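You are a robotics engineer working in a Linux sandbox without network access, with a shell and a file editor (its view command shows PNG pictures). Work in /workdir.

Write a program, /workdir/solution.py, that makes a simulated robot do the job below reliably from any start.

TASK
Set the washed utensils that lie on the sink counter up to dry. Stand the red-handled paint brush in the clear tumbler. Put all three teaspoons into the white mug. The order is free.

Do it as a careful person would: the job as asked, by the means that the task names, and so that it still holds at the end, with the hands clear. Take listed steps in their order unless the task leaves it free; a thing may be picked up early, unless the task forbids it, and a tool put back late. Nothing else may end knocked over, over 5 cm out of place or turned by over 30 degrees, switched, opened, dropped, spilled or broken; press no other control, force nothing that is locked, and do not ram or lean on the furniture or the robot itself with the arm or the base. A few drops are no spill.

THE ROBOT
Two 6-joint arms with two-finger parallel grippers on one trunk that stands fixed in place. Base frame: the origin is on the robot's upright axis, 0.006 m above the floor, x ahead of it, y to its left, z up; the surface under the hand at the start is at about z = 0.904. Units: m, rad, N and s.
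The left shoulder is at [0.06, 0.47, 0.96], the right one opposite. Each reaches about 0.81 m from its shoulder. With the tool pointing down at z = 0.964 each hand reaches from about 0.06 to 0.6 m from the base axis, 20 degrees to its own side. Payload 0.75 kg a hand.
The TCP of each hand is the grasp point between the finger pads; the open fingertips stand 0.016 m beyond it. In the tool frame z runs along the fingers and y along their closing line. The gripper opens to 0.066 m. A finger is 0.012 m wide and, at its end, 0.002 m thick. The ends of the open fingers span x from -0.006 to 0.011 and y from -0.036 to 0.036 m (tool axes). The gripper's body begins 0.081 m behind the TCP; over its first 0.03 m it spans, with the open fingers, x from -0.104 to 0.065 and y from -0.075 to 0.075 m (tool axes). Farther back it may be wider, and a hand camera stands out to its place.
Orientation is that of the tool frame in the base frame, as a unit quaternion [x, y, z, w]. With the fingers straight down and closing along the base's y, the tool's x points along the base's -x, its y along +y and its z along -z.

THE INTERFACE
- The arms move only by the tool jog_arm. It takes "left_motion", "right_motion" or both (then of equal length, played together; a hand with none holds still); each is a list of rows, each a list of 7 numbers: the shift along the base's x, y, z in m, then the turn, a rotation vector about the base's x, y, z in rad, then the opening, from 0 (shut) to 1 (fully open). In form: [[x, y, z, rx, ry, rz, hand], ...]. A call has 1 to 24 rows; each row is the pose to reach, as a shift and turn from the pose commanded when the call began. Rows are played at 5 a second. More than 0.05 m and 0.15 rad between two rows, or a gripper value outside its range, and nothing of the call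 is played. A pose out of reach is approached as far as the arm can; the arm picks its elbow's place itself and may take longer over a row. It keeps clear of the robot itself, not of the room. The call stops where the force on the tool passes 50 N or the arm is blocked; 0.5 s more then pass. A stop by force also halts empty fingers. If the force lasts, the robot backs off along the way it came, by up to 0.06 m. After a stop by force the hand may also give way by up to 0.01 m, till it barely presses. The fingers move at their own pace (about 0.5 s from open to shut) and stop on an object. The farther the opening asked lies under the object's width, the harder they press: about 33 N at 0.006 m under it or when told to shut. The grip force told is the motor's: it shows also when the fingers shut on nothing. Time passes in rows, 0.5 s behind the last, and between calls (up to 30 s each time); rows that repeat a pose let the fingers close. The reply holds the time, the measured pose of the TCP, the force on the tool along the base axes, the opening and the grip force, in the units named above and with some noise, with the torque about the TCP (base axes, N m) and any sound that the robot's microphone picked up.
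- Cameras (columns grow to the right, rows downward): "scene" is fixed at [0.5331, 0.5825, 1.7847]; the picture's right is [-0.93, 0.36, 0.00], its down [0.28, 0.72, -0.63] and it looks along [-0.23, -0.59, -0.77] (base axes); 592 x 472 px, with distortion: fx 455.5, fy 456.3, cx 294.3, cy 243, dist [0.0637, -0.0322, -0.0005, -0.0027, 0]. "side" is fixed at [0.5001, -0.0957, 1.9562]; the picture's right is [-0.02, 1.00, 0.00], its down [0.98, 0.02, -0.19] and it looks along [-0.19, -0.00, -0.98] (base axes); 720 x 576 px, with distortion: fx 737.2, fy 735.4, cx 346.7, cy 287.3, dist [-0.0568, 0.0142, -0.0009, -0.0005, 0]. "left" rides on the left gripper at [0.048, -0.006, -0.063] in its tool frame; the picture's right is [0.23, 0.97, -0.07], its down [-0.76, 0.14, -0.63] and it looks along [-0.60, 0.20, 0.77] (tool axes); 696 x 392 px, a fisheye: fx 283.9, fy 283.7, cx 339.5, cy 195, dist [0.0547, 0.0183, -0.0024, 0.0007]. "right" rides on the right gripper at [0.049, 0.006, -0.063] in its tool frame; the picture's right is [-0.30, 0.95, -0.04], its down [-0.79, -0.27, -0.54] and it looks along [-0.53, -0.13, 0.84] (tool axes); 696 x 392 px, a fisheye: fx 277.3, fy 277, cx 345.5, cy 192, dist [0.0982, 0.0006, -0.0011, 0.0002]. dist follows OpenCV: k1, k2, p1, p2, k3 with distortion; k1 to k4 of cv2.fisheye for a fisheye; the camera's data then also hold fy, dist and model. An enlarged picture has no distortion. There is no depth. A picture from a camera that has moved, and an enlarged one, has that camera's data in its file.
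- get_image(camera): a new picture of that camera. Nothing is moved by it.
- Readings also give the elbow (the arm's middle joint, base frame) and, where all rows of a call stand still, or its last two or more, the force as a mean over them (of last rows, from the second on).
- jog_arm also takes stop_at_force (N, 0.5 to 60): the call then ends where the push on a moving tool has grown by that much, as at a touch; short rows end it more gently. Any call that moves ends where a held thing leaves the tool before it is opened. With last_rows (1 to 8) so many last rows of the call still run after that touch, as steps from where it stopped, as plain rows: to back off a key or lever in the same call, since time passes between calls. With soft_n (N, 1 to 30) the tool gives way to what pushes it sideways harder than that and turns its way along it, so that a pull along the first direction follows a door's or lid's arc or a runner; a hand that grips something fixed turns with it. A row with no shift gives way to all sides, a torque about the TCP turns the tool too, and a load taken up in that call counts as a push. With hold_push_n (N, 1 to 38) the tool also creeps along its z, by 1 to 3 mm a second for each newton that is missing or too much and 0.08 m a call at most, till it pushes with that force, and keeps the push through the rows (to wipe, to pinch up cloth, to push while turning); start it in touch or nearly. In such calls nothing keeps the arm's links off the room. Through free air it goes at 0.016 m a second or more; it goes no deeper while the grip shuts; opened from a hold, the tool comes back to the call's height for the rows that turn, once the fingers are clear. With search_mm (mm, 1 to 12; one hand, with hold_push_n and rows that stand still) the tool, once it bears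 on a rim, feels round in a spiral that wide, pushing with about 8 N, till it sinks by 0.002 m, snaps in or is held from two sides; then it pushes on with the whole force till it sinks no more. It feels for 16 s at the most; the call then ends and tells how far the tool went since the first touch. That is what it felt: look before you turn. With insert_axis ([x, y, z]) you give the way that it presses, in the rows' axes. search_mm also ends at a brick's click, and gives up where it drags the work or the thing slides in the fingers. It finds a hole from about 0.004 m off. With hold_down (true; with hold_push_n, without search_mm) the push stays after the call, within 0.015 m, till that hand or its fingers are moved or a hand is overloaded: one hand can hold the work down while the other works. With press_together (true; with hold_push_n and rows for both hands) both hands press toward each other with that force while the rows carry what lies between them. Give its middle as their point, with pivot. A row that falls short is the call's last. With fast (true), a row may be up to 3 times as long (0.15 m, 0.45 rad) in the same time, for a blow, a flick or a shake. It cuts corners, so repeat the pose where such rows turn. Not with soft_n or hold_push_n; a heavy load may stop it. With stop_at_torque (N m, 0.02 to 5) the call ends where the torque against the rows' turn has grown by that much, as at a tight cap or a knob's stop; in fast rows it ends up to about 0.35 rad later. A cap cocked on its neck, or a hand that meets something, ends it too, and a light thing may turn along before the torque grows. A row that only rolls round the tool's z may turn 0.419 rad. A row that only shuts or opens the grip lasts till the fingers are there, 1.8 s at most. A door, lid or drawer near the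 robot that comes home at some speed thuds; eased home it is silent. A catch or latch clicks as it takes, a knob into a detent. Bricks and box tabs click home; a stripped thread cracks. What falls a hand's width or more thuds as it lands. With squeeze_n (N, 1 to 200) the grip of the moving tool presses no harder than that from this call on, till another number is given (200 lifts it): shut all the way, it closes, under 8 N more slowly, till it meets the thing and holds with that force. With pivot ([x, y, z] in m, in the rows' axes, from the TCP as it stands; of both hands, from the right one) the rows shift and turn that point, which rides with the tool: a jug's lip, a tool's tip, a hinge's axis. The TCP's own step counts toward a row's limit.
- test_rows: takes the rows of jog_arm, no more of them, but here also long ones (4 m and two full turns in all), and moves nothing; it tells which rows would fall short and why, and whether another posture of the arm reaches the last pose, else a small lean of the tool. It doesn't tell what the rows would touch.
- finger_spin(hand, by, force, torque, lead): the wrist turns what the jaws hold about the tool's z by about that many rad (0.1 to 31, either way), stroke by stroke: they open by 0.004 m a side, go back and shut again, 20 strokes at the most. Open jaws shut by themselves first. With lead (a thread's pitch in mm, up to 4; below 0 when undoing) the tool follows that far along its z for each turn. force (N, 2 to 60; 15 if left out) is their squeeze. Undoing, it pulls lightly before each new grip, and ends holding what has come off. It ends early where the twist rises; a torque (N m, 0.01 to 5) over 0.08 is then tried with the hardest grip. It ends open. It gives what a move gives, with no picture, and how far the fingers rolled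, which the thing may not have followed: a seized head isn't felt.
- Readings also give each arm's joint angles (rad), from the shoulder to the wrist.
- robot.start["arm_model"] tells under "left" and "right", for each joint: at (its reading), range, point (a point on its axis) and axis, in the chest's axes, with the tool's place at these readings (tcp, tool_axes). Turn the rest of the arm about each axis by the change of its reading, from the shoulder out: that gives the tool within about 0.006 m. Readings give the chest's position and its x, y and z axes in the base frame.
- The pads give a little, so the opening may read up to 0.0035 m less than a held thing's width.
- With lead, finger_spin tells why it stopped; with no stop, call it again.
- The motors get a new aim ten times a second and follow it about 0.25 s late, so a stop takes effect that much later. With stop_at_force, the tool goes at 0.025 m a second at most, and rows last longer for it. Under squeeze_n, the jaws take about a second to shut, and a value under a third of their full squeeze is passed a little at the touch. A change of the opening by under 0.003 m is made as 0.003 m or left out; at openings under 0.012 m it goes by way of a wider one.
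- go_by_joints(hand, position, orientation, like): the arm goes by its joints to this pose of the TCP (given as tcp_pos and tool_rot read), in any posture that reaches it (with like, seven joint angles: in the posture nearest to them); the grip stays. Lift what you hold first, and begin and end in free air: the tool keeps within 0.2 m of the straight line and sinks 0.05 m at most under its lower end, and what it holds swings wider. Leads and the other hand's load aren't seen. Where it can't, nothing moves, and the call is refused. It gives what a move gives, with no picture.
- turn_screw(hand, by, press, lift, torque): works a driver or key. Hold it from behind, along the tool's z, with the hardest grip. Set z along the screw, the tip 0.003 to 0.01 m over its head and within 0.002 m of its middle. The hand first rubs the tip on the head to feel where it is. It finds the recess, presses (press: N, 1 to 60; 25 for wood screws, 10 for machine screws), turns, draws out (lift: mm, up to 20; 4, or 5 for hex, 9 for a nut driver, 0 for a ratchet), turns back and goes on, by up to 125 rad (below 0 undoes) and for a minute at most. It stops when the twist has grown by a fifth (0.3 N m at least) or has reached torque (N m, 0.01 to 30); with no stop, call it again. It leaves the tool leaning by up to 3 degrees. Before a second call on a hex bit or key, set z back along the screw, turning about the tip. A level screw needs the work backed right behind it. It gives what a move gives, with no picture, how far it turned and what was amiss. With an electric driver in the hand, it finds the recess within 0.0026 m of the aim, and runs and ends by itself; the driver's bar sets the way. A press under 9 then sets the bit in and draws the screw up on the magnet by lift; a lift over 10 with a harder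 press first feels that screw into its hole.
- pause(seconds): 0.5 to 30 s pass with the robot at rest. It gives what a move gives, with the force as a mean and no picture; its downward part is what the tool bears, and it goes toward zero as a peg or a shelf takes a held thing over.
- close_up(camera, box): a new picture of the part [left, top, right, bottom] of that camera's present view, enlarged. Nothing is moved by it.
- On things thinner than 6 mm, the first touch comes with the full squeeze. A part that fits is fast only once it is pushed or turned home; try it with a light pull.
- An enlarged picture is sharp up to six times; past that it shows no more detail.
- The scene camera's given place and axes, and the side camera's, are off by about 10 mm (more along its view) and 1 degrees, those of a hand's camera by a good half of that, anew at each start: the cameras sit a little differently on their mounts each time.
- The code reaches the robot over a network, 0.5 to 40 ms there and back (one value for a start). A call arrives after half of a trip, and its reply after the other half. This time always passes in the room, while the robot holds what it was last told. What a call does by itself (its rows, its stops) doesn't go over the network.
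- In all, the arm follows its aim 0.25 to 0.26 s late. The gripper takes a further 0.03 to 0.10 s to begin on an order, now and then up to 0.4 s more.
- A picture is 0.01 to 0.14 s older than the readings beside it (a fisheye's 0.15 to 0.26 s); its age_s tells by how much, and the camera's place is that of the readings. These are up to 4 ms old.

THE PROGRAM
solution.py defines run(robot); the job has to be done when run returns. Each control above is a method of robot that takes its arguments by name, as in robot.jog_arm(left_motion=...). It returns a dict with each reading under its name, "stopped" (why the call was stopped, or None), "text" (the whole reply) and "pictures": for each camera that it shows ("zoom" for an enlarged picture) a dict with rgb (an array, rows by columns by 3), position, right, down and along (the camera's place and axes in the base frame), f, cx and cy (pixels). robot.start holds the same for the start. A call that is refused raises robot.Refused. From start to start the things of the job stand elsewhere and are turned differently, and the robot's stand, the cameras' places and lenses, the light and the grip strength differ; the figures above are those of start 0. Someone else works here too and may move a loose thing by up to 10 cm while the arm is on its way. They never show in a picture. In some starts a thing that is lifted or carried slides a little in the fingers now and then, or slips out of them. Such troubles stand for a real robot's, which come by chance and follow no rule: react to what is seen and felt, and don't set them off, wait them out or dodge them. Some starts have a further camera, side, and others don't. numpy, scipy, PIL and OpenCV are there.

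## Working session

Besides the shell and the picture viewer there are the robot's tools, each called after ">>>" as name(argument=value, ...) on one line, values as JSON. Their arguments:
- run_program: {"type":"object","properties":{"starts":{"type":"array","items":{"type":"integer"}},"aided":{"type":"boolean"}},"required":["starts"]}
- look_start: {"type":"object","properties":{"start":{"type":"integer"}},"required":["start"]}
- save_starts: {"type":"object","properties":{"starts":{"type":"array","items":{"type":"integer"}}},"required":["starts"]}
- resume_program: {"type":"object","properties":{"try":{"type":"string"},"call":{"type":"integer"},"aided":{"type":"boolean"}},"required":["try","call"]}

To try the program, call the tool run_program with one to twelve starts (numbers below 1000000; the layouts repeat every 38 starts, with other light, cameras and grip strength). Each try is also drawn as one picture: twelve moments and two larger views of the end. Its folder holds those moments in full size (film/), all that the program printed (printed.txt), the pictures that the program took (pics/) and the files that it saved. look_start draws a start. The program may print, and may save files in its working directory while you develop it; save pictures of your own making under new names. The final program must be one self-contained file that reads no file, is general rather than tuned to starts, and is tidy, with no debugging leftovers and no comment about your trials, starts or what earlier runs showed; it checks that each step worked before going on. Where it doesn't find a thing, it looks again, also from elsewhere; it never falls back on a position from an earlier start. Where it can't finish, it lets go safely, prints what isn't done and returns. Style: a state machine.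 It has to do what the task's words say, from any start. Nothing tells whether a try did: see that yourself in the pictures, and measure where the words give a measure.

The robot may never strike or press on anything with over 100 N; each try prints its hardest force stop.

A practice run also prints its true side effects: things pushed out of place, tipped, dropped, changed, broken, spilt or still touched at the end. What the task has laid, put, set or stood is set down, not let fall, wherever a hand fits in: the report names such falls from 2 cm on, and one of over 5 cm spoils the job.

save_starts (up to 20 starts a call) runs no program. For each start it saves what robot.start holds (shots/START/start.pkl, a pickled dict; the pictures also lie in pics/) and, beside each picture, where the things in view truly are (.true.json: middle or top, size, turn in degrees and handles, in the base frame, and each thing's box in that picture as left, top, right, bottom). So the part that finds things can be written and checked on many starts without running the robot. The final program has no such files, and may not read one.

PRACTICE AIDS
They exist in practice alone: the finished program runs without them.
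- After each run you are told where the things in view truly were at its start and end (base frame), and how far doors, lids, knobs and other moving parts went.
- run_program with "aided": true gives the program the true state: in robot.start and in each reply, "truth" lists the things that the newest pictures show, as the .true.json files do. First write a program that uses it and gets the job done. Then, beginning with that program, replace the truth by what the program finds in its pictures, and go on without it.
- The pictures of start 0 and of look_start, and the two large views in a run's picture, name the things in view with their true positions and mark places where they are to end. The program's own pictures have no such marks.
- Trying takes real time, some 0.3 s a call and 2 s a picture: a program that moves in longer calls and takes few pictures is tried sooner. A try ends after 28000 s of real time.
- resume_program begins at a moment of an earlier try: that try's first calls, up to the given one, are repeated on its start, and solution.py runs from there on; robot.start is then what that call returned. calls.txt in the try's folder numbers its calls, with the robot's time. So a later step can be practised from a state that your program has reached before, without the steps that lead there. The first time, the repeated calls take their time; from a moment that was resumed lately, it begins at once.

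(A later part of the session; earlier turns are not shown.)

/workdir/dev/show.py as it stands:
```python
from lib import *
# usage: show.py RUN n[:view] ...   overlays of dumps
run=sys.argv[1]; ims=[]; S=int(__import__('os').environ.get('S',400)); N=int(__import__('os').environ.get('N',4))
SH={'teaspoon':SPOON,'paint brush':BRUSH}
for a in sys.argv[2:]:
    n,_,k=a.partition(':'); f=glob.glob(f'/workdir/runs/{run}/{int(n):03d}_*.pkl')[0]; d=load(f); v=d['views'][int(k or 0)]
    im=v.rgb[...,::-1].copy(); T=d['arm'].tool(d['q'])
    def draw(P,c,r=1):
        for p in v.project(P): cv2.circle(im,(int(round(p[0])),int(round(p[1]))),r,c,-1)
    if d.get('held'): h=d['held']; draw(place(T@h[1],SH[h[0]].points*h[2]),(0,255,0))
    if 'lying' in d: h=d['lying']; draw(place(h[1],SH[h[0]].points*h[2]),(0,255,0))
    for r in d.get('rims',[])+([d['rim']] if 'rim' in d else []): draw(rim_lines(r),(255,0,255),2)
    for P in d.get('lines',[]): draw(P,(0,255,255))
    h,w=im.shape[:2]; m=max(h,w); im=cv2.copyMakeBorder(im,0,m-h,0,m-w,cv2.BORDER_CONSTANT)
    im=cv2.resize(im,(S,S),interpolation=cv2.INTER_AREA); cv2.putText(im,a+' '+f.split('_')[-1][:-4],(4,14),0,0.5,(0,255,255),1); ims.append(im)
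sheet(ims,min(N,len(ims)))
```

```bash
cd /workdir; cat src/build.sh; wc -l src/*.py solution.py; ls runs | tail -12; cat dev/lg.sh
```

```text
#!/bin/bash
# usage: build.sh [dev|noside|final]
cd /workdir/src
cat p[1-9].py > ../solution.py
if [ "$1" != final ]; then cat devtail.py >> ../solution.py; [ "$1" = noside ] && echo "NO_SIDE = True" >> ../solution.py || echo "NO_SIDE = False" >> ../solution.py; fi
python3 -c "import ast;ast.parse(open('/workdir/solution.py').read())" && wc -l ../solution.py
    57 src/devtail.py
   197 src/p1.py
   174 src/p2.py
   341 src/p3.py
   256 src/p4.py
   252 src/p5.py
   156 src/p6.py
   378 src/p7.py
  1812 solution.py
  3623 total
028_start37
028_start62
028_start64
029_start62
030_start23
030_start31
030_start34
030_start39
030_start4
030_start46
030_start62
030_start9
#!/bin/bash
# usage: lg.sh RUN [grep -v pattern]
grep -Ev "${2:-  move|STATE}" /workdir/runs/$1/log.txt | sed -E 's/np\.float(32|64)\(([^)]*)\)/\2/g; s/array\(\[ */[/g; s/ *\]\)/]/g; s/  +/ /g; s/, /,/g; s/teaspoon/s/g; s/paint brush/b/g; s/tumbler/t/g; s/'"'"'//g' | cut -c1-${W:-170}
```

```bash
cd /workdir; cat src/p7.py
```

```text
# ---------------------------------------------------------------- the job

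class State(Enum):
    LOCATE = auto()     # find the work and choose the arm
    SURVEY = auto()     # look the counter over from several places
    CHOOSE = auto()     # take stock, and plan for the next utensil
    APPROACH = auto()   # go over it and see that it is still there
    GRASP = auto()      # take it, lift it and see that it came along
    PULL = auto()       # drag it nearer, if it lies too far off for a good grasp
    CARRY = auto()      # bring it over its vessel
    AIM = auto()        # see how it sits in the fingers, and that the vessel is still there
    INSERT = auto()     # lower it to the bottom
    RELEASE = auto()    # let go and draw back
    SET_DOWN = auto()   # lay it on the counter, for a better grasp or to give up
    LET_GO = auto()     # put it down where the hand is, if there is no way to a better place
    RECOVER = auto()    # get clear after a stopped move or after pictures that make no sense
    FINISH = auto()


class Job:
    MOST_STEPS = 130
    MOST_TRIES_AT_A_SPOT = 4
    MOST_IDLE_SURVEYS = 3
    MOST_AIMS = 7
    MOST_ALARMS = 2
    MOST_SET_DOWNS = 4

    def __init__(self, robot):
        self.robot, self.random = robot, np.random.default_rng(0)
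        self.fixed_cameras = [name for name in ("scene", "side") if name in robot.start["pictures"]]
        self.arm = self.idle_arm = self.calibration = self.hand = self.eyes = self.home = None
        self.spots = self.centre = self.scene = None
        self.target = self.held = self.grasp = self.best_grasp = None
        self.direct = self.sits_badly = False
        self.way_in, self.way_out = [], []
        self.released, self.standing = dict.fromkeys(GOALS, 0), dict.fromkeys(GOALS, 0)
        self.unseen = {}    # where a utensil may lean that was let go in a vessel and hasn't been seen since
        self.missed_at, self.idle_surveys, self.aims, self.alarms, self.set_downs = [], 0, 0, 0, 0

    def run(self):
        state = State.LOCATE
        for _ in range(self.MOST_STEPS):
            state = self.step(state)
            if state is State.FINISH:
                break
        for state in [State.RECOVER, State.SET_DOWN] * 2 + [State.LET_GO]:
            if self.held:
                self.step(state)
        self.step(State.FINISH)
        print("Not done: " + "; ".join(self.left_to_do()) if self.left_to_do() else "Done.")

    def step(self, state):
        try:
            return getattr(self, "do_" + state.name.lower())()
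        except (Halted, self.robot.Refused, ValueError, cv2.error) as trouble:
            print(f"Step {state.name} was cut short: {trouble}")
            return State.RECOVER if self.hand else State.LOCATE

    # ---- what is known

    def left_to_do(self):
        return [f"{goal.count - count} x {goal.utensil} not in the {goal.vessel}"
                for goal, count in self.standing.items() if count < goal.count]

    def take_stock(self):
        """Spoons in the mug hide each other, so those count too that were let go in it and lie nowhere else."""
        for goal in GOALS:
            seen, lying = (sum(u.goal is goal for u in group) for group in (self.scene.standing, self.scene.lying))
            self.released[goal] = min(max(self.released[goal], seen), goal.count - lying)
            self.standing[goal] = self.released[goal] if seen else 0
            if seen >= self.released[goal]:
                self.unseen.pop(goal, None)

    def space(self, without=None):
        scene = self.scene
        points = [utensil.body for utensil in scene.lying + scene.standing if utensil is not without]
        return Space(self.arm, scene.room, scene.vessels, [*points, scene.mug_handle, *self.unseen.values()])

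    def insertion(self, utensil, grasps):
        """Spoons that are already in the mug take up room at its bottom."""
        rise = utensil.goal.rise + 0.008 * self.released[utensil.goal]
        return plan_insertion(self.space(utensil), utensil, grasps, self.scene.vessel(utensil.goal.vessel), rise)

    def misses(self, utensil):
        """How often the hand has set out for this spot without getting the utensil."""
        return sum(length(utensil.pose[:3, 3] - spot) < 0.012 for spot in self.missed_at)

    def least_score(self):
        """How well the target's outline has to fit; less well once a survey has found it at the same spot again."""
        return 0.55 if self.misses(self.target) < 2 else 0.42

    def plans_for(self, utensil):
        """Plans as (cost, utensil, grasp, best grasp, direct): straight into the vessel, or by way of a better place.

        After a failure, chance brings other grasps to the fore.
        """
        space, misses, options = self.space(utensil), self.misses(utensil), grasp_options(utensil, True)
        ideal = self.insertion(utensil, options) if misses < self.MOST_TRIES_AT_A_SPOT else None
        if not ideal:
            return
        chance = 2 * (misses + max(self.set_downs - 1, 0))
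        for_vessel, for_moving = (
            [replace(grasp, cost=grasp.cost + 4 * misses + self.random.uniform(0, chance))
             for grasp in workable(space, utensil, grasps)]
            for grasps in (options, grasp_options(utensil, False) + pull_options(space, utensil)))
        direct = self.insertion(utensil, for_vessel)
        if direct:
            yield direct[0], utensil, direct[1], ideal[1], True
        if for_moving:
            move = min(for_moving, key=lambda grasp: grasp.cost)
            yield ideal[0] + move.cost + 1.5 + 4 * self.set_downs, utensil, move, ideal[1], False

    def present_grasps(self):
        """The grasp as it is, and as it was meant, if that gives the utensil nearly the same direction."""
        actual, tip = np.linalg.inv(self.held.pose), self.held.tip[None]
        meant = frame((place(actual, tip) - place(self.grasp.tool, tip))[0]) @ self.grasp.tool
        grasps = [Grasp(actual, self.grasp.width, 0.0), Grasp(meant, self.grasp.width, 2.0)]
        return grasps if length(actual[0, :3] - meant[0, :3]) < 0.1 else grasps[:1]

    def check_held(self, views):
        """Updates the held utensil's place in the fingers, or finds it gone."""
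        hand = self.hand
        rolled = hand.opening < 0.75 * self.grasp.width
        seen, score = fit_held(views, hand.tool, self.held, self.grasp, rolled)
        log('held', dump(self, views, 'held', held=(seen.goal.utensil, seen.pose, seen.size, self.held.pose), rims=[v.rim for v in self.scene.vessels]), f'{score:.2f} open {hand.opening*1e3:.1f} tip', ((seen.tip - self.held.tip) * 1e3).round(), f'roll {np.degrees(np.arcsin(seen.pose[1, 2])):.0f}')
        if hand.opening < 0.0008:
            over_vessel = self.over_vessel()
            if self.held.shape is BRUSH or not self.moves_along(seen):
                self.released[self.held.goal] += over_vessel
                self.held = None
                hand.set_fingers(self.grasp.width + RELEASE_GAP)
                return False
        if score > 0.45:
            self.held = seen
        self.sits_badly = (rolled or score < 0.33) and self.set_downs < self.MOST_SET_DOWNS
        return True

    def moves_along(self, spoon):
        """Shut fingers may yet hold a thin handle by its faces: then it keeps its place in the picture."""
        self.hand.glide(self.hand.tool @ frame([0, 0.008, -0.012]), SLOW)
        score = outline_score([self.eyes.from_hand()], place(self.hand.tool, spoon.points)[None])[0]
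        log('again', score)
        return score > 0.42

    def alarm(self):
        """Something seems to have been moved. True unless the surveys keep finding all in its place."""
        self.alarms += 1
        return self.alarms <= self.MOST_ALARMS

    def vessel_shift(self, views, vessel, reach=0.004):
        """None if the vessel has gone from its place."""
        shift = rim_shift(views, vessel, reach)
        return np.zeros(3) if shift is None and not self.alarm() else shift

    def held_tip(self):
        return place(self.hand.tool, self.held.tip[None])[0]

    def over_vessel(self):
        vessel = self.scene.vessel(self.held.goal.vessel)
        return int(length((self.held_tip() - vessel.centre)[:2]) < vessel.radius)

    def travel(self, space, goal):
        path = find_route(space, self.hand.q, goal, self.hand.opening, self.held)
        if path is None: log('NOROUTE', dump(self, [], 'noroute', pack=(space, goal, self.held)))
        if path is not None:
            self.hand.follow(path, CARRYING if self.held else FAST)
        return path is not None

    # ---- the states

    def do_locate(self):
        start, sides = self.robot.start, ["left", "right"]
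        if self.spots is None:
            self.spots = red_spots([View(name, start["pictures"][name]) for name in self.fixed_cameras]
                                   + [View(side, hand_picture(self.robot, side)) for side in sides])
            self.spots += [vector(0.45, start[side + "_tcp_pos"][1] / 2, 0) for side in sides]
        if not self.spots or self.scene and not self.travel(self.space(), self.home):
            return State.FINISH
        self.centre, self.scene = self.spots.pop(0), None
        self.arm, idle = (Arm(start, side) for side in sorted(sides, key=lambda s: length(self.centre - start[s + "_tcp_pos"])))
        elbow, wrist, tool = idle.links(idle.joints(idle.from_base(tool_pose(start, idle.side))))
        self.idle_arm = np.vstack([np.linspace(elbow, wrist, 15), place(tool, hand_points(FULL_OPENING))])
        self.calibration = Calibration(start, self.arm, self.fixed_cameras)
        self.hand = Hand(self.robot, self.hand.readings if self.hand else start, self.arm, self.calibration)
        self.eyes, self.home = Eyes(self.robot, self.hand), self.hand.q
        return State.SURVEY

    def do_survey(self):
        earlier = self.scene
        if not self.held and self.hand.asked_opening < FULL_OPENING:
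            self.hand.set_fingers(FULL_OPENING)
        views = self.eyes.from_room(self.centre, 0.33 if earlier else 0.42) + [self.eyes.from_hand()]
        taken, space = [self.hand.q], earlier and self.space()
        for count in (7,) if earlier else (0, 5, 5):
            looks = choose_looks(space, views[-1], taken, count, self.random, self.hand.opening, self.held) if count else []
            for q in looks:
                if self.travel(space, q):
                    views.append(self.eyes.from_hand())
                    taken.append(self.hand.q)
            if count and not earlier:
                self.centre = space.room.targets().mean(0)
            grid = Grid(self.centre, 0.5, 1.25 * MM)
            self.calibration.improve(views, grid, not earlier)
            space = Space(self.arm, Room(views, grid, self.arm.shoulder, self.idle_arm, earlier and earlier.room), [])
        known = earlier.vessels if earlier and (self.held or all(earlier.vessel(goal.vessel) for goal in GOALS)) else []
        self.scene = Scene(views, space.room, known, SPOONS_IN_MUG.count - self.released[SPOONS_IN_MUG] - bool(self.held))
        self.take_stock()
        log('survey', dump(self, views, lines=[u.points for u in self.scene.lying + self.scene.standing], rims=[v.rim for v in self.scene.vessels]), [(u.goal.utensil, u.pose[:2, 3]) for u in self.scene.lying], [u.goal.utensil for u in self.scene.standing], [(v.name, v.rim[:2]) for v in self.scene.vessels])
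        if not earlier and not self.scene.lying and not self.scene.vessels:
            return State.LOCATE
        return State.CARRY if self.held else State.CHOOSE

    def do_choose(self):
        for goal in GOALS:
            plans = [plan for utensil in self.scene.lying if utensil.goal is goal and self.scene.vessel(goal.vessel)
                     for plan in self.plans_for(utensil)]
            if plans:
                log('plans', [(round(float(p[0]), 1), desc(p[2]), p[4] or desc(p[3])) for p in sorted(plans, key=lambda plan: plan[0])[:3]])
                _, self.target, self.grasp, self.best_grasp, self.direct = min(plans, key=lambda plan: plan[0])
                self.missed_at.append(self.target.pose[:3, 3])
                return State.APPROACH
        if self.scene.lying: log('NOPLAN', dump(self, [], 'noplan', pack=light(self.scene)))
        self.idle_surveys += 1
        return State.SURVEY if self.left_to_do() and self.idle_surveys <= self.MOST_IDLE_SURVEYS else State.FINISH

    def do_approach(self):
        hover = backed_off(self.target.pose @ self.grasp.tool, HOVER)
        self.hand.set_fingers(self.grasp.opening)
        if not self.travel(self.space(), self.arm.joints(hover)):
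            return State.SURVEY
        views = self.eyes.from_all(self.target.pose[:3, 3], 0.25)
        seen, score = fit_lying(views[:1], self.target, 0.006)
        log('hover', dump(self, views, 'hover', lying=(seen.goal.utensil, seen.pose, seen.size), rims=[v.rim for v in self.scene.vessels]), f'{score:.2f}', ((seen.pose - self.target.pose)[:2, 3] * 1e3).round(1))
        if score < self.least_score() or any(self.vessel_shift(views, vessel) is None for vessel in self.scene.vessels):
            return State.SURVEY
        self.target.pose = seen.pose
        return State.PULL if self.grasp.pulls else State.GRASP

    def do_pull(self):
        hand, tool = self.hand, self.target.pose @ self.grasp.tool
        hand.touch_down(tool)
        hand.glide(pulled(hand.tool), CREEP)
        hand.glide(frame(0.04 * UP) @ hand.tool, SLOW)
        return State.SURVEY

    def do_grasp(self):
        hand, tool = self.hand, self.target.pose @ self.grasp.tool
        hand.touch_down(frame(-hand.tip_height(tool) * UP) @ tool)
        hand.straddle(self.grasp.width)
        views = [self.eyes.from_hand()]
        log('down', dump(self, views, 'down', lying=(self.target.goal.utensil, self.target.pose, self.target.size)), f'{fit_lying(views, self.target, 0.004)[1]:.2f}')
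        if fit_lying(views, self.target, 0.004)[1] < self.least_score() - 0.08:
            return State.RECOVER
        hand.pinch()
        log('shut', round(hand.opening * 1e3, 1), hand.readings[self.arm.side + '_gripper_force'], f'tip {hand.tip_height(hand.tool)*1e3:.1f} off', ((np.linalg.inv(tool) @ hand.tool)[:3, 3] * 1e3).round(1))
        self.scene.lying.remove(self.target)
        self.held, self.aims = replace(self.target, pose=np.linalg.inv(self.grasp.tool)), 0
        hand.glide(backed_off(tool, 0.035), SLOW)
        if not self.check_held(self.eyes.from_all(hand.tool[:3, 3])):
            return State.RECOVER
        self.missed_at.pop()
        return State.CARRY if self.direct else State.SET_DOWN

    def do_carry(self):
        self.aims += 1
        if self.sits_badly or self.aims > self.MOST_AIMS:
            return State.SET_DOWN
        plan = self.insertion(self.held, self.present_grasps())
        log('carry', plan and (round(float(plan[0]), 1), (plan[2][-1] @ self.held.pose)[:3, 0]))
        if not plan or not self.travel(self.space(), self.arm.joints(plan[2][0])):
            return State.SET_DOWN
        self.way_in = plan[2]
        return State.AIM

    def do_aim(self):
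        vessel, tip = self.scene.vessel(self.held.goal.vessel), self.held.tip
        views = self.eyes.from_all(vessel.rim[:3] + 0.05 * UP)
        if not self.check_held(views):
            return State.RECOVER
        shift = self.vessel_shift(views, vessel)
        if shift is None:
            return State.SURVEY
        if self.sits_badly or length(self.held.tip - tip) > 0.004 + 0.002 * self.aims:
            return State.CARRY
        self.way_in = frame(shift) @ self.way_in
        return State.INSERT

    def do_insert(self):
        hand, vessel = self.hand, self.scene.vessel(self.held.goal.vessel)
        self.way_out = list(self.way_in)
        for tool in self.way_in[[1, 3]]:
            hand.glide(tool, SLOW)
        if self.held.shape is BRUSH:
            hand.squeeze = hand.LIGHT_SQUEEZE     # lets it turn in the fingers as it meets the tumbler
        hand.glide(self.way_in[-1], CREEP)
        views = self.eyes.from_all(vessel.rim[:3])
        log('bottom', dump(self, views, 'bottom', rim=vessel.rim, held=(self.held.goal.utensil, self.held.pose, self.held.size)), hand.opening, ((hand.tool - self.way_in[-1])[:3, 3] * 1e3).round())
        shift = self.vessel_shift(views, vessel, 0.014)
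        if shift is None or length(shift) > 0.022 or hand.tool[2, 3] > self.way_in[-1, 2, 3] + 0.02:
            return State.RECOVER
        return State.RELEASE

    def do_release(self):
        goal = self.held.goal
        self.released[goal] += 1
        self.unseen[goal] = may_lean(self.held, self.hand.tool @ self.held.pose, self.scene.vessel(goal.vessel))
        self.held, self.way_out, self.alarms, self.set_downs = None, [withdrawn(self.hand.tool)], 0, 0
        self.hand.set_fingers(self.grasp.width + RELEASE_GAP, 4)
        self.hand.glide(self.way_out[0], SLOW)
        self.way_out = []
        return State.SURVEY

    def do_set_down(self):
        hand, space = self.hand, self.space()
        options = set_down_options(space, self.held, self.grasp.width, self.best_grasp, hand.q)[:40:8]
        for spot, tool in options + [(self.target.pose, self.target.pose @ self.grasp.tool)]:
            if self.travel(space, self.arm.joints(backed_off(tool, 0.035))):
                break
        else:
            return State.SURVEY
        tip, views = self.held.tip, self.eyes.from_all(hand.tool[:3, 3])
        if not self.check_held(views):
            return State.RECOVER
        self.aims += 1
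        if length(self.held.tip - tip) > 0.009 + 0.003 * self.aims:
            return State.SET_DOWN
        for view, part in product(views, (self.held.shape.handle, self.held.shape.head)):
            view.hide(place(hand.tool @ self.held.pose, part * self.held.size))
        if not self.scene.still_bare(views, self.held.outlines(spot)) and self.alarm():
            return State.SURVEY
        hand.touch_down(resting(tool, self.held, self.grasp.width))
        laid, self.held = replace(self.held, pose=spot), None
        self.set_downs += 1
        hand.set_fingers(self.grasp.width + RELEASE_GAP, 3)
        hand.glide(backed_off(hand.tool, HOVER), SLOW)
        seen, score = fit_lying([self.eyes.from_hand()], laid, 0.008)
        log('laid', f'{score:.2f}', ((seen.pose - laid.pose)[:2, 3] * 1e3).round(1))
        if score < 0.55:
            return State.SURVEY
        self.scene.lying.append(seen)
        return State.CHOOSE

    def do_let_go(self):
        hand = self.hand
        path = straight(self.arm, hand.q, resting(hand.tool, self.held, self.grasp.width))
        free = np.cumprod(self.space().clearance(path, hand.opening, self.held) > 0).sum()
        hand.glide(self.arm.tool(path[max(free - 1, 0)]), CREEP)
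        self.held = None
        hand.set_fingers(self.grasp.width + RELEASE_GAP, 4)
        hand.glide(backed_off(hand.tool, HOVER), SLOW)
        return State.FINISH

    def do_recover(self):
        hand = self.hand
        hand.squeeze = hand.FIRM_SQUEEZE
        if self.way_out:
            for tool in self.way_out[::-1]:
                if tool[2, 3] > hand.tool[2, 3]:
                    hand.glide(tool, SLOW)
            self.way_out = []
        elif hand.tip_height(hand.tool) < 0.05:
            hand.glide(backed_off(hand.tool, 0.04), SLOW)
        else:
            hand.retrace()
        if self.held:
            self.check_held(self.eyes.from_all(hand.tool[:3, 3]))
        return State.SURVEY

    def do_finish(self):
        if self.scene:
            self.travel(self.space(), self.home)
        return State.FINISH


def run(robot):
    Job(robot).run()
```

```bash
cd /workdir; cat src/p6.py; cat src/devtail.py; for r in runs/030_*; do echo $r $(grep -h "down" $r/log.txt | grep -v STATE | grep -oE "[01]\.[0-9]{2}$" | tr '\n' ' '); done
```

```text
# ---------------------------------------------------------------- moving and looking

FAST, CARRYING, SLOW, CREEP = 0.2, 0.12, 0.06, 0.025    # speeds of the TCP


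class Halted(Exception):
    """A move was stopped before its end."""


class Hand:
    """Drives one arm along joint paths, making up for its sag and friction."""

    FRICTION = np.array([0.002, 0.016, 0.003, 0.004, 0.004, 0.004])
    ROWS_PER_CALL = 24
    ROW_TIME = 0.2
    LIGHT_SQUEEZE, FIRM_SQUEEZE = 7, 20

    def __init__(self, robot, readings, arm, calibration):
        self.robot, self.readings, self.arm, self.calibration = robot, readings, arm, calibration
        self.command = self.q - calibration.offsets
        self.last_sense, self.last_path = np.zeros(6), self.q[None]
        self.asked_opening, self.squeeze = FULL_OPENING, self.FIRM_SQUEEZE

    @property
    def q(self):
        return self.arm.joints(self.arm.from_base(tool_pose(self.readings, self.arm.side))) + self.calibration.offsets

    @property
    def tool(self):
        return self.arm.tool(self.q)

    @property
    def opening(self):
        return self.readings[self.arm.side + "_opening"]

    def play(self, commands, openings):
        for first in range(0, len(commands), self.ROWS_PER_CALL):
            part = slice(first, first + self.ROWS_PER_CALL)
            origin, tools, lead = self.arm.tool(self.command), self.arm.tool(commands[part]), self.command - self.q
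            turns = Rotation.from_matrix(tools[:, :3, :3] @ origin[:3, :3].T).as_rotvec()
            rows = np.c_[tools[:, :3, 3] - origin[:3, 3], turns, np.clip(openings[part] / FULL_OPENING, 0, 1)]
            self.readings = self.robot.jog_arm(squeeze_n=self.squeeze, **{self.arm.side + "_motion": rows.tolist()})
            self.command, self.asked_opening = commands[part][-1], openings[part][-1]
            if self.readings["stopped"]:
                self.command, self.last_sense = self.q - self.calibration.offsets, np.zeros(6)
                raise Halted(self.readings["stopped"])
            if "out of reach" in self.readings["text"]:
                self.command = self.q + lead
                raise Halted("out of reach")

    def follow(self, path, speed):
        self.last_path = path = subdivide([self.q, *path], 0.005)
        senses = [self.last_sense]
        for change in np.diff(path, axis=0):
            senses.append(np.clip(senses[-1] + change / 0.004, -1, 1))
        commands = self.command + path - path[0] + self.FRICTION * (senses - self.last_sense)
        self.last_sense = senses[-1]
        tools = self.arm.tool(commands)
        turns = Rotation.from_matrix(tools[:, :3, :3])
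        rows = np.r_[0, np.cumsum(np.max([length(np.diff(tools[:, :3, 3], axis=0)) / (speed * self.ROW_TIME),
                                          (turns[1:] * turns[:-1].inv()).magnitude() / 0.135,
                                          np.abs(np.diff(commands, axis=0)).max(1) / 0.15], 0))]
        eased = np.cumsum([0.5] + [1.0] * int(rows[-1]) + [0.5, 0.0])
        commands = np.stack([np.interp(eased / eased[-1] * rows[-1], rows, column) for column in commands.T], -1)
        self.play(commands, np.full(len(commands), self.asked_opening))

    def retrace(self):
        """Goes back a little along the path on which it was stopped."""
        here = np.argmin(length(self.last_path - self.q))
        self.follow(self.last_path[here::-1][:30], SLOW)

    def glide(self, tool, speed, tolerance=np.inf):
        """Goes straight toward a tool pose as far as the arm reaches, and corrects what is beyond the tolerance."""
        for _ in range(2):
            path = straight(self.arm, self.q, tool)
            within_reach = np.cumprod(self.arm.slack(path) > min(self.arm.slack(self.q), -0.06) - 0.02).astype(bool)
            self.follow(path[within_reach], speed)
            if length(self.tool[:3, 3] - tool[:3, 3]) < tolerance:
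                break

    def tip_height(self, tool):
        return place(tool, np.vstack(finger_points(self.opening)))[:, 2].min()

    def touch_down(self, tool):
        """Brings the hand gently to a pose on the counter."""
        self.glide(backed_off(tool, 0.028), SLOW)
        self.glide(backed_off(tool, 0.012), SLOW, 0.005)
        self.glide(tool, CREEP)

    def rest_fingertips(self):
        for _ in range(3):
            height = self.tip_height(self.tool)
            if height > 0.008:
                raise Halted("something lies under the fingers")
            if height > 0.0007:
                self.glide(frame(-(height + 0.0005) * UP) @ self.tool, CREEP)

    def set_fingers(self, opening, steps=1):
        openings = np.linspace(self.opening, opening, steps + 1)[1:]
        self.play(np.tile(self.command, (steps + 1, 1)), np.r_[openings, opening])

    def straddle(self, width):
        """Brings the fingertips close to both sides of the utensil, down on the counter."""
        self.rest_fingertips()
        self.set_fingers(width + 0.007, 2)
        self.rest_fingertips()

    def pinch(self):
        for squeeze in (self.LIGHT_SQUEEZE, self.FIRM_SQUEEZE):
            self.squeeze = squeeze
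            self.set_fingers(0.0)


def hand_picture(robot, side):
    """An enlarged picture of the part of the hand camera's view that lies ahead of the fingers."""
    data = robot.start["pictures"][side]
    box = [data["cx"] - 0.8 * data["f"], 0, data["cx"] + 0.8 * data["f"], data["cy"] + 0.2 * data["f"]]
    return robot.close_up(camera=side, box=[int(v) for v in box])["pictures"]["zoom"]


class Eyes:
    """Takes calibrated views, with the robot's own parts left out."""

    def __init__(self, robot, hand):
        self.robot, self.hand, self.calibration = robot, hand, hand.calibration

    def from_hand(self):
        view = View(self.hand.arm.side, hand_picture(self.robot, self.hand.arm.side))
        self.calibration.enter(view)
        for finger in zip(finger_points(self.hand.opening - 0.003), finger_points(self.hand.opening + 0.004)):
            view.hide(place(self.hand.tool, np.vstack(finger)))
        return view

    def from_room(self, centre, radius):
        """A view of the centre's surroundings from each fixed camera that has them in sight."""
        views = []
        elbow, wrist, tool = self.hand.arm.links(self.hand.q)
        around = centre + np.vstack([radius * CIRCLE, 0.12 * UP, -0.12 * UP])
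        for camera in self.calibration.cameras[1:]:
            whole = View(camera, self.robot.start["pictures"][camera])
            pixels = np.clip(whole.project(around), 0, whole.rgb.shape[1::-1])
            if np.ptp(pixels, axis=0).min() > 30:
                box = [int(v) for v in (*pixels.min(0), *pixels.max(0))]
                view = View(camera, self.robot.close_up(camera=camera, box=box)["pictures"]["zoom"])
                self.calibration.enter(view)
                for part in hand_parts(self.hand.opening):
                    view.hide(place(tool, part))
                for link in ((self.hand.arm.shoulder, elbow), (elbow, wrist)):
                    view.hide(np.vstack([joint + box_points(*[(-35, 35)] * 3) for joint in link]))
                views.append(view)
        return views

    def from_all(self, centre, radius=0.15):
        return [self.from_hand()] + self.from_room(centre, radius)


# ======== development only ========
import pickle, time, signal, traceback
np.set_printoptions(precision=3, suppress=True, linewidth=200)
_T0 = time.time(); _LOG = []; _N = [0]
def log(*a):
    with open('log.txt', 'a') as f: print(f'{time.time()-_T0:5.0f}', *a, file=f)
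def pack(v):
    return dict(camera=v.camera, lens=v.lens, told=v.told, pose=v.pose, clear=cv2.imencode('.png', v.clear.astype(np.uint8))[1], rgb=cv2.imencode('.png', v.rgb)[1])
def dump(job, views, name='survey', **more):
    _N[0] += 1
    if 'pack' in more: more['pack'] = plain(more['pack'])
    start = {k: v for k, v in job.robot.start.items() if k != 'pictures'}
    pickle.dump(dict(views=[pack(v) for v in views], start=start, side=job.arm.side, z0=job.arm.counter_height, centre=job.centre, values=job.calibration.values,
                     q=job.hand.q, opening=job.hand.opening, truth=job.robot.truth, **more), open(f'{_N[0]:03d}_{name}.pkl', 'wb'))
    return _N[0]
class Watch:
    def __init__(self, robot):
        self.r, self.start, self.Refused, self.n = robot, robot.start, robot.Refused, 0
        self.truth = self.start.get('truth')
        if NO_SIDE: self.start['pictures'].pop('side', None)
    def __getattr__(self, name):
        def call(**kw):
            self.n += 1
            if self.n > 1100 or time.time() - _T0 > 6000: raise SystemExit('watchdog')
            r = getattr(self.r, name)(**kw); self.truth = r.get('truth')
            if r.get('stopped') or 'sound' in r['text'] or 'reach' in r['text']: log('CALL', self.n, name, r.get('stopped'), [l for l in r['text'].split('\n') if 'sound' in l or 'reach' in l])
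            return r
        return call
_follow = Hand.follow
def _f(self, path, speed):
    _follow(self, path, speed); g = self.arm.tool(np.array(path[-1]))
    log('  move', self.robot.n, 't', self.readings.get('clock'), 'to', g[:3, 3], 'err', ((self.tool[:3, 3] - g[:3, 3]) * 1e3).round(1), 'dq', ((self.q - path[-1]) * 1e3).round().astype(int), 'lead', np.abs(self.command - self.q + self.calibration.offsets).max().round(3), 'F', self.readings[self.arm.side + '_force'])
Hand.follow = _f
def desc(g):
    z = g.tool[:3, 2]
    return 'PULL' * g.pulls + f"{(g.tool @ [0.003, 0, 0.011, 1])[0]*1e3:.0f}/{np.degrees(np.arcsin(z[0])):.0f}/{np.degrees(np.arctan2(z[1],-z[2])):.0f}"
def plain(x):
    if isinstance(x, Shape): return 'SHAPE:' + next(k for k, v in globals().items() if v is x)
    if isinstance(x, (list, tuple)): return type(x)(plain(v) for v in x)
    if isinstance(x, (Space, Arm, Room, Grid, Vessel, Utensil, Scene, Grasp)):
        return {'CLASS': type(x).__name__, **{k: plain(v) for k, v in vars(x).items() if k not in ('views', 'edges', 'agreement')}}
    return x
light = lambda x: x
_step = Job.step; _SEQ = []
def _s(self, state):
    log('STATE', state.name, self.robot.n); _SEQ.append(state.name[:3].lower())
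    return _step(self, state)
Job.step = _s
_run = run
def run(robot):
    try: signal.alarm(6600)
    except Exception as e: print('no alarm', e)
    _run(Watch(robot))
    print(' '.join(_SEQ).replace('cho app gra car aim ins rel sur', 'IN').replace('cho app gra set', 'MOVE'))
    print('real time', round(time.time() - _T0), 'cpu', round(time.process_time()))
runs/030_start23 0.71 0.63 0.67 0.77 0.75 0.57
runs/030_start31 0.63 0.61 0.79 0.75 0.64 0.58 0.63
runs/030_start34 0.65 0.71 0.80 0.64 0.59
runs/030_start39 0.53 0.63 0.57 0.63 0.64 0.69 0.66
runs/030_start4 0.70 0.67 0.71 0.75 0.69 0.77 0.59
runs/030_start46 0.59 0.76 0.53 0.61 0.67 0.59 0.65
runs/030_start62 0.69 0.68 0.71 0.73 0.63
runs/030_start9 0.70 0.66 0.79 0.69 0.58 0.67 0.77 0.66 0.63 0.58
```

```bash
cd /workdir; W=150 dev/lg.sh 030_start9 | head -70
```

```text
 144 spoons [(1.32,0.0),(1.36,0.0),(1.31,0.0)] 1.24
 150 survey 1 [(b,[0.412,-0.137]),(s,[0.472,-0.135]),(s,[0.536,-0.195]),(s,[0.623,-0.139])] [] [(jar,[0.605,0.007]),(mug,[0.468,0.059]),(t,[0.518,-0.3
 180 plans [(5.1,-5/-0/0,-23/30/0),(5.6,-22/-0/0,-23/30/0),(6.3,-30/-0/0,True)]
 243 hover 2 0.65 [ 0.6 -1.2]
 243 rim jar scene 0.73 1.00 [ 0. -1.]
 243 rim mug scene 0.81 1.00 [-0. -1.]
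 256 down 3 0.70
 262 shut 5.6 18.9 tip -0.5 off [-0.1 -0.5 0.5]
 269 held 4 0.72 open 5.6 tip [ 1. 1. -2.] roll 2
 302 held 5 0.67 open 5.6 tip [ 0. -0. 0.] roll 0
 302 bare 0.0
 327 laid 0.72 [-1.6 0.7]
 377 plans [(2.7,-23/30/0,True),(6.3,-30/-0/0,True),(9.0,-5/-0/0,-23/30/0)]
 438 hover 6 0.76 [-0.4 0.4]
 438 rim t scene 0.72 1.00 [1. 2.]
 456 down 7 0.66
 462 shut 6.4 25.0 tip -0.3 off [ 0.7 -1.4 0.8]
 469 held 8 0.68 open 6.4 tip [-0. 1. 1.] roll -1
 469 carry (0.5,[-0.198,-0.22 ,-0.955])
 485 held 9 0.62 open 6.4 tip [ 2. -1. -0.] roll -5
 485 rim mug right 0.77 0.61 [ 2. -4.]
 485 rim mug scene 0.68 1.00 [-0. -1.]
 499 bottom 10 0.0064 [-1. -0. -1.]
 499 rim mug right 0.68 0.69 [ 1. -3.]
 499 rim mug scene 0.76 0.84 [ 2. -3.]
 554 spoons [(1.25,0.0),(1.18,0.0)] 1.33
 557 survey 11 [(b,[0.412,-0.138]),(s,[0.471,-0.134]),(s,[0.622,-0.14])] [s] [(jar,[0.605,0.007]),(mug,[0.469,0.056]),(t,[0.518,-0.306])]
 565 plans [(3.5,-30/-0/0,True),(4.3,-5/-0/0,-23/20/0),(6.9,-5/-10/21,-23/20/0)]
 595 hover 12 0.82 [-0.9 -0.9]
 595 rim jar scene 0.77 1.00 [ 0. -1.]
 595 rim mug scene 0.79 1.00 [-1. 2.]
 595 rim t scene 0.65 0.66 [0. 1.]
 606 down 13 0.79
 611 shut 7.0 17.4 tip -0.5 off [0.5 0.3 0.4]
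 614 CALL 104 jog_arm stopped in row 5 (right hand): the held thing left the tool; the commanded pose is now the measured one []
 619 held 14 0.32 open 0.0 tip [-7. 17. -9.] roll -75
 622 again 0.093531646
 676 spoons [(1.29,0.0),(1.34,0.0)] 1.39
 678 survey 15 [(b,[0.412,-0.136]),(s,[0.622,-0.139]),(s,[0.471,-0.122])] [s] [(jar,[0.605,0.007]),(mug,[0.468,0.058]),(t,[0.519,-0.307])]
 693 plans [(6.9,-5/-10/21,-23/20/0),(8.8,-12/-0/0,-23/20/0),(9.8,-30/-0/7,True)]
 733 hover 16 0.78 [-1.3 -0.6]
 733 rim jar scene 0.73 1.00 [-0. -1.]
 733 rim mug scene 0.80 1.00 [-0. 1.]
 743 down 17 0.69
 749 shut 2.0 20.3 tip 0.4 off [-0.2 -1.6 0.7]
 755 held 18 0.67 open 2.0 tip [-3. 15. -8.] roll -75
 772 held 19 0.68 open 2.0 tip [ 0. -2. 1.] roll -80
 772 bare 0.0
 793 laid 0.23 [-1.1 -6.3]
 867 spoons [(1.3,0.0),(1.24,0.0)] 1.17
 869 survey 20 [(b,[0.412,-0.137]),(s,[0.424,-0.345]),(s,[0.471,-0.122])] [] [(jar,[0.605,0.006]),(mug,[0.468,0.056]),(t,[0.518,-0.306])]
 875 plans [(4.3,-23/20/14,True),(4.3,-30/-0/7,True),(8.3,-5/-0/0,-23/20/0)]
 937 hover 21 0.61 [-0.4 -0.2]
 937 rim jar scene 0.77 0.56 [-0. 0.]
 937 rim mug scene 0.84 0.52 [-0. -1.]
 937 rim t scene 0.68 1.00 [0. 1.]
 952 down 22 0.58
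 958 shut 1.9 20.7 tip 1.6 off [ 1.6 -0.2 -0.5]
 965 held 23 0.73 open 1.9 tip [ 1. 14. -6.] roll -80
 977 held 24 0.75 open 1.9 tip [ 2. 1. -5.] roll -80
 977 bare 0.0
 1001 laid 0.56 [4.6 1.3]
 1009 plans [(2.3,-12/30/0,True),(5.2,-30/-0/7,True),(12.8,-4/10/7,-23/20/0)]
 1032 hover 25 0.44 [-0.7 0.2]
 1102 spoons [(1.31,0.0),(1.3,0.0)] 1.24
 1105 survey 26 [(b,[0.412,-0.137]),(s,[0.418,-0.331]),(s,[0.471,-0.123])] [s] [(jar,[0.605,0.007]),(mug,[0.469,0.057]),(t,[0.518,-0.306])]
 1110 plans [(7.2,-23/30/0,True),(8.6,-30/-0/7,True),(16.9,-6/-10/7,-23/20/0)]
 1168 hover 27 0.15 [ 7.5 -1.1]
 1241 spoons [(1.36,0.0),(1.11,0.0)] 1.21
 1244 survey 28 [(b,[0.412,-0.137]),(s,[0.371,-0.392]),(s,[0.471,-0.123])] [s] [(jar,[0.604,0.006]),(mug,[0.467,0.058]),(t,[0.518,-0.306])]
```

```bash
cd /workdir; W=170 dev/lg.sh 030_start9 '  move|STATE| rim ' | tail -n +47 | head -40; cd dev; S=520 N=3 python3 show.py 030_start9 25 27 23 2>&1 | tail -3
```

```text
 1001 laid 0.56 [4.6 1.3]
 1009 plans [(2.3,-12/30/0,True),(5.2,-30/-0/7,True),(12.8,-4/10/7,-23/20/0)]
 1032 hover 25 0.44 [-0.7 0.2]
 1102 spoons [(1.31,0.0),(1.3,0.0)] 1.24
 1105 survey 26 [(b,[0.412,-0.137]),(s,[0.418,-0.331]),(s,[0.471,-0.123])] [s] [(jar,[0.605,0.007]),(mug,[0.469,0.057]),(t,[0.518,-0.306])]
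 1110 plans [(7.2,-23/30/0,True),(8.6,-30/-0/7,True),(16.9,-6/-10/7,-23/20/0)]
 1168 hover 27 0.15 [ 7.5 -1.1]
 1241 spoons [(1.36,0.0),(1.11,0.0)] 1.21
 1244 survey 28 [(b,[0.412,-0.137]),(s,[0.371,-0.392]),(s,[0.471,-0.123])] [s] [(jar,[0.604,0.006]),(mug,[0.467,0.058]),(t,[0.518,-0.306])]
 1252 plans [(2.4,-22/10/0,True),(10.3,-30/-0/7,True),(12.4,-5/-0/0,-23/20/0)]
 1315 hover 29 0.65 [-1.1 4.3]
 1335 down 30 0.67
 1351 shut 6.2 30.0 tip -0.5 off [1. 1. 0.7]
 1357 held 31 0.68 open 6.2 tip [3. 1. 2.] roll -8
 1357 carry (0.5,[-0.031,-0.294,-0.955])
 1375 held 32 0.70 open 1.4 tip [ -5. 19. -24.] roll -77
 1392 held 33 0.45 open 1.4 tip [ 1. -19. 25.] roll -2
 1392 bare 0.0
 1413 laid 0.62 [ 1.8 13.5]
 1420 plans [(7.4,-22/10/7,True),(10.1,-30/-0/7,True),(21.0,-12/-10/7,-23/20/0)]
 1443 hover 34 0.61 [ 6.2 -3.4]
 1457 down 35 0.77
 1462 shut 6.5 29.0 tip -0.5 off [0.1 1.5 0.3]
 1468 held 36 0.77 open 6.5 tip [ 6. 1. -1.] roll -9
 1468 carry (0.5,[-0.031,-0.294,-0.955])
 1483 held 37 0.78 open 6.5 tip [0. 0. 5.] roll -5
 1500 bottom 38 0.0065 [-1. -2. 10.]
 1554 spoons [(1.27,0.0)] 1.19
 1557 survey 39 [(b,[0.411,-0.137]),(s,[0.471,-0.122])] [s,s] [(jar,[0.604,0.007]),(mug,[0.466,0.057]),(t,[0.518,-0.306])]
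 1560 plans [(8.2,-5/-0/7,-12/20/0),(8.4,-22/-0/7,True)]
 1589 hover 40 0.71 [-0.5 -1.6]
 1598 down 41 0.66
 1603 shut 5.4 18.3 tip -0.3 off [0.3 0.6 0.2]
 1610 held 42 0.60 open 5.4 tip [ 1. -0. 2.] roll -4
 1617 held 43 0.62 open 5.4 tip [-3. 1. -3.] roll -4
 1617 bare 0.0
 1630 laid 0.65 [-2.4 1.4]
 1633 plans [(1.5,-12/20/0,True),(7.8,-5/-0/0,-12/20/0)]
 1643 hover 44 0.71 [ 1.5 -1. ]
 1654 down 45 0.63
```

View /tmp/a.jpg

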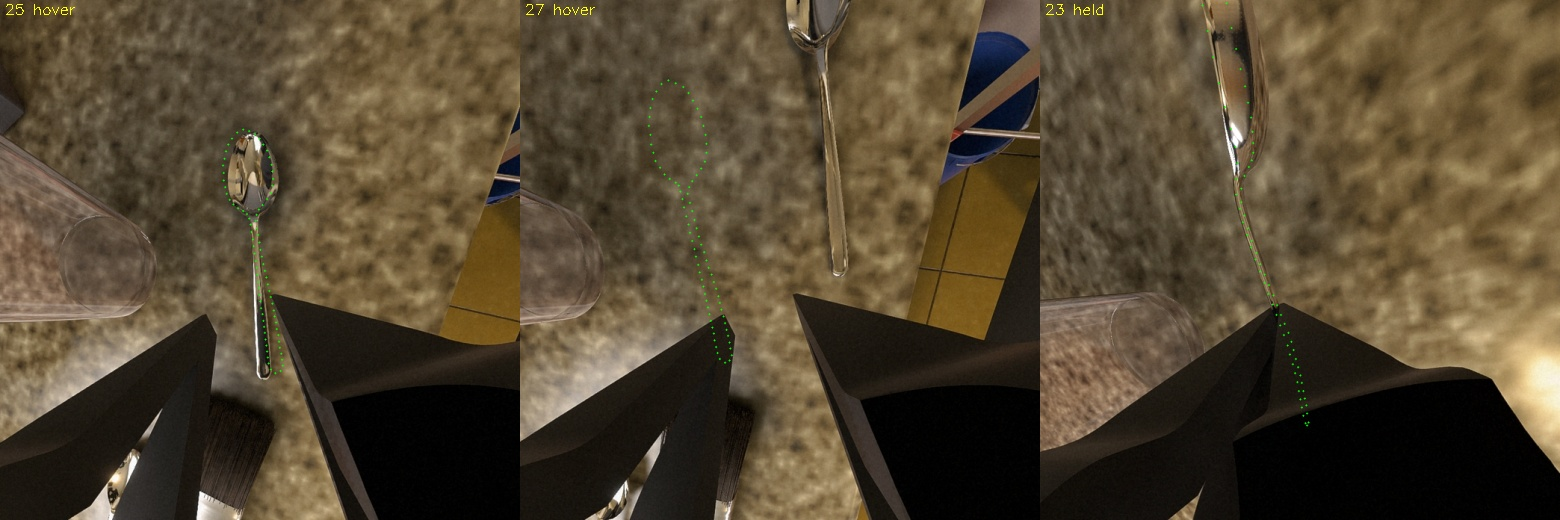

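```bash
cd /workdir; cp -r src src_v030; src/build.sh dev; tail -2 solution.py; df -h /workdir | tail -1; du -sh runs
```

```text
1812 ../solution.py
    print('real time', round(time.time() - _T0), 'cpu', round(time.process_time()))
NO_SIDE = False
/dev/vda        252G   16G   66G  20% /
14G	runs
```

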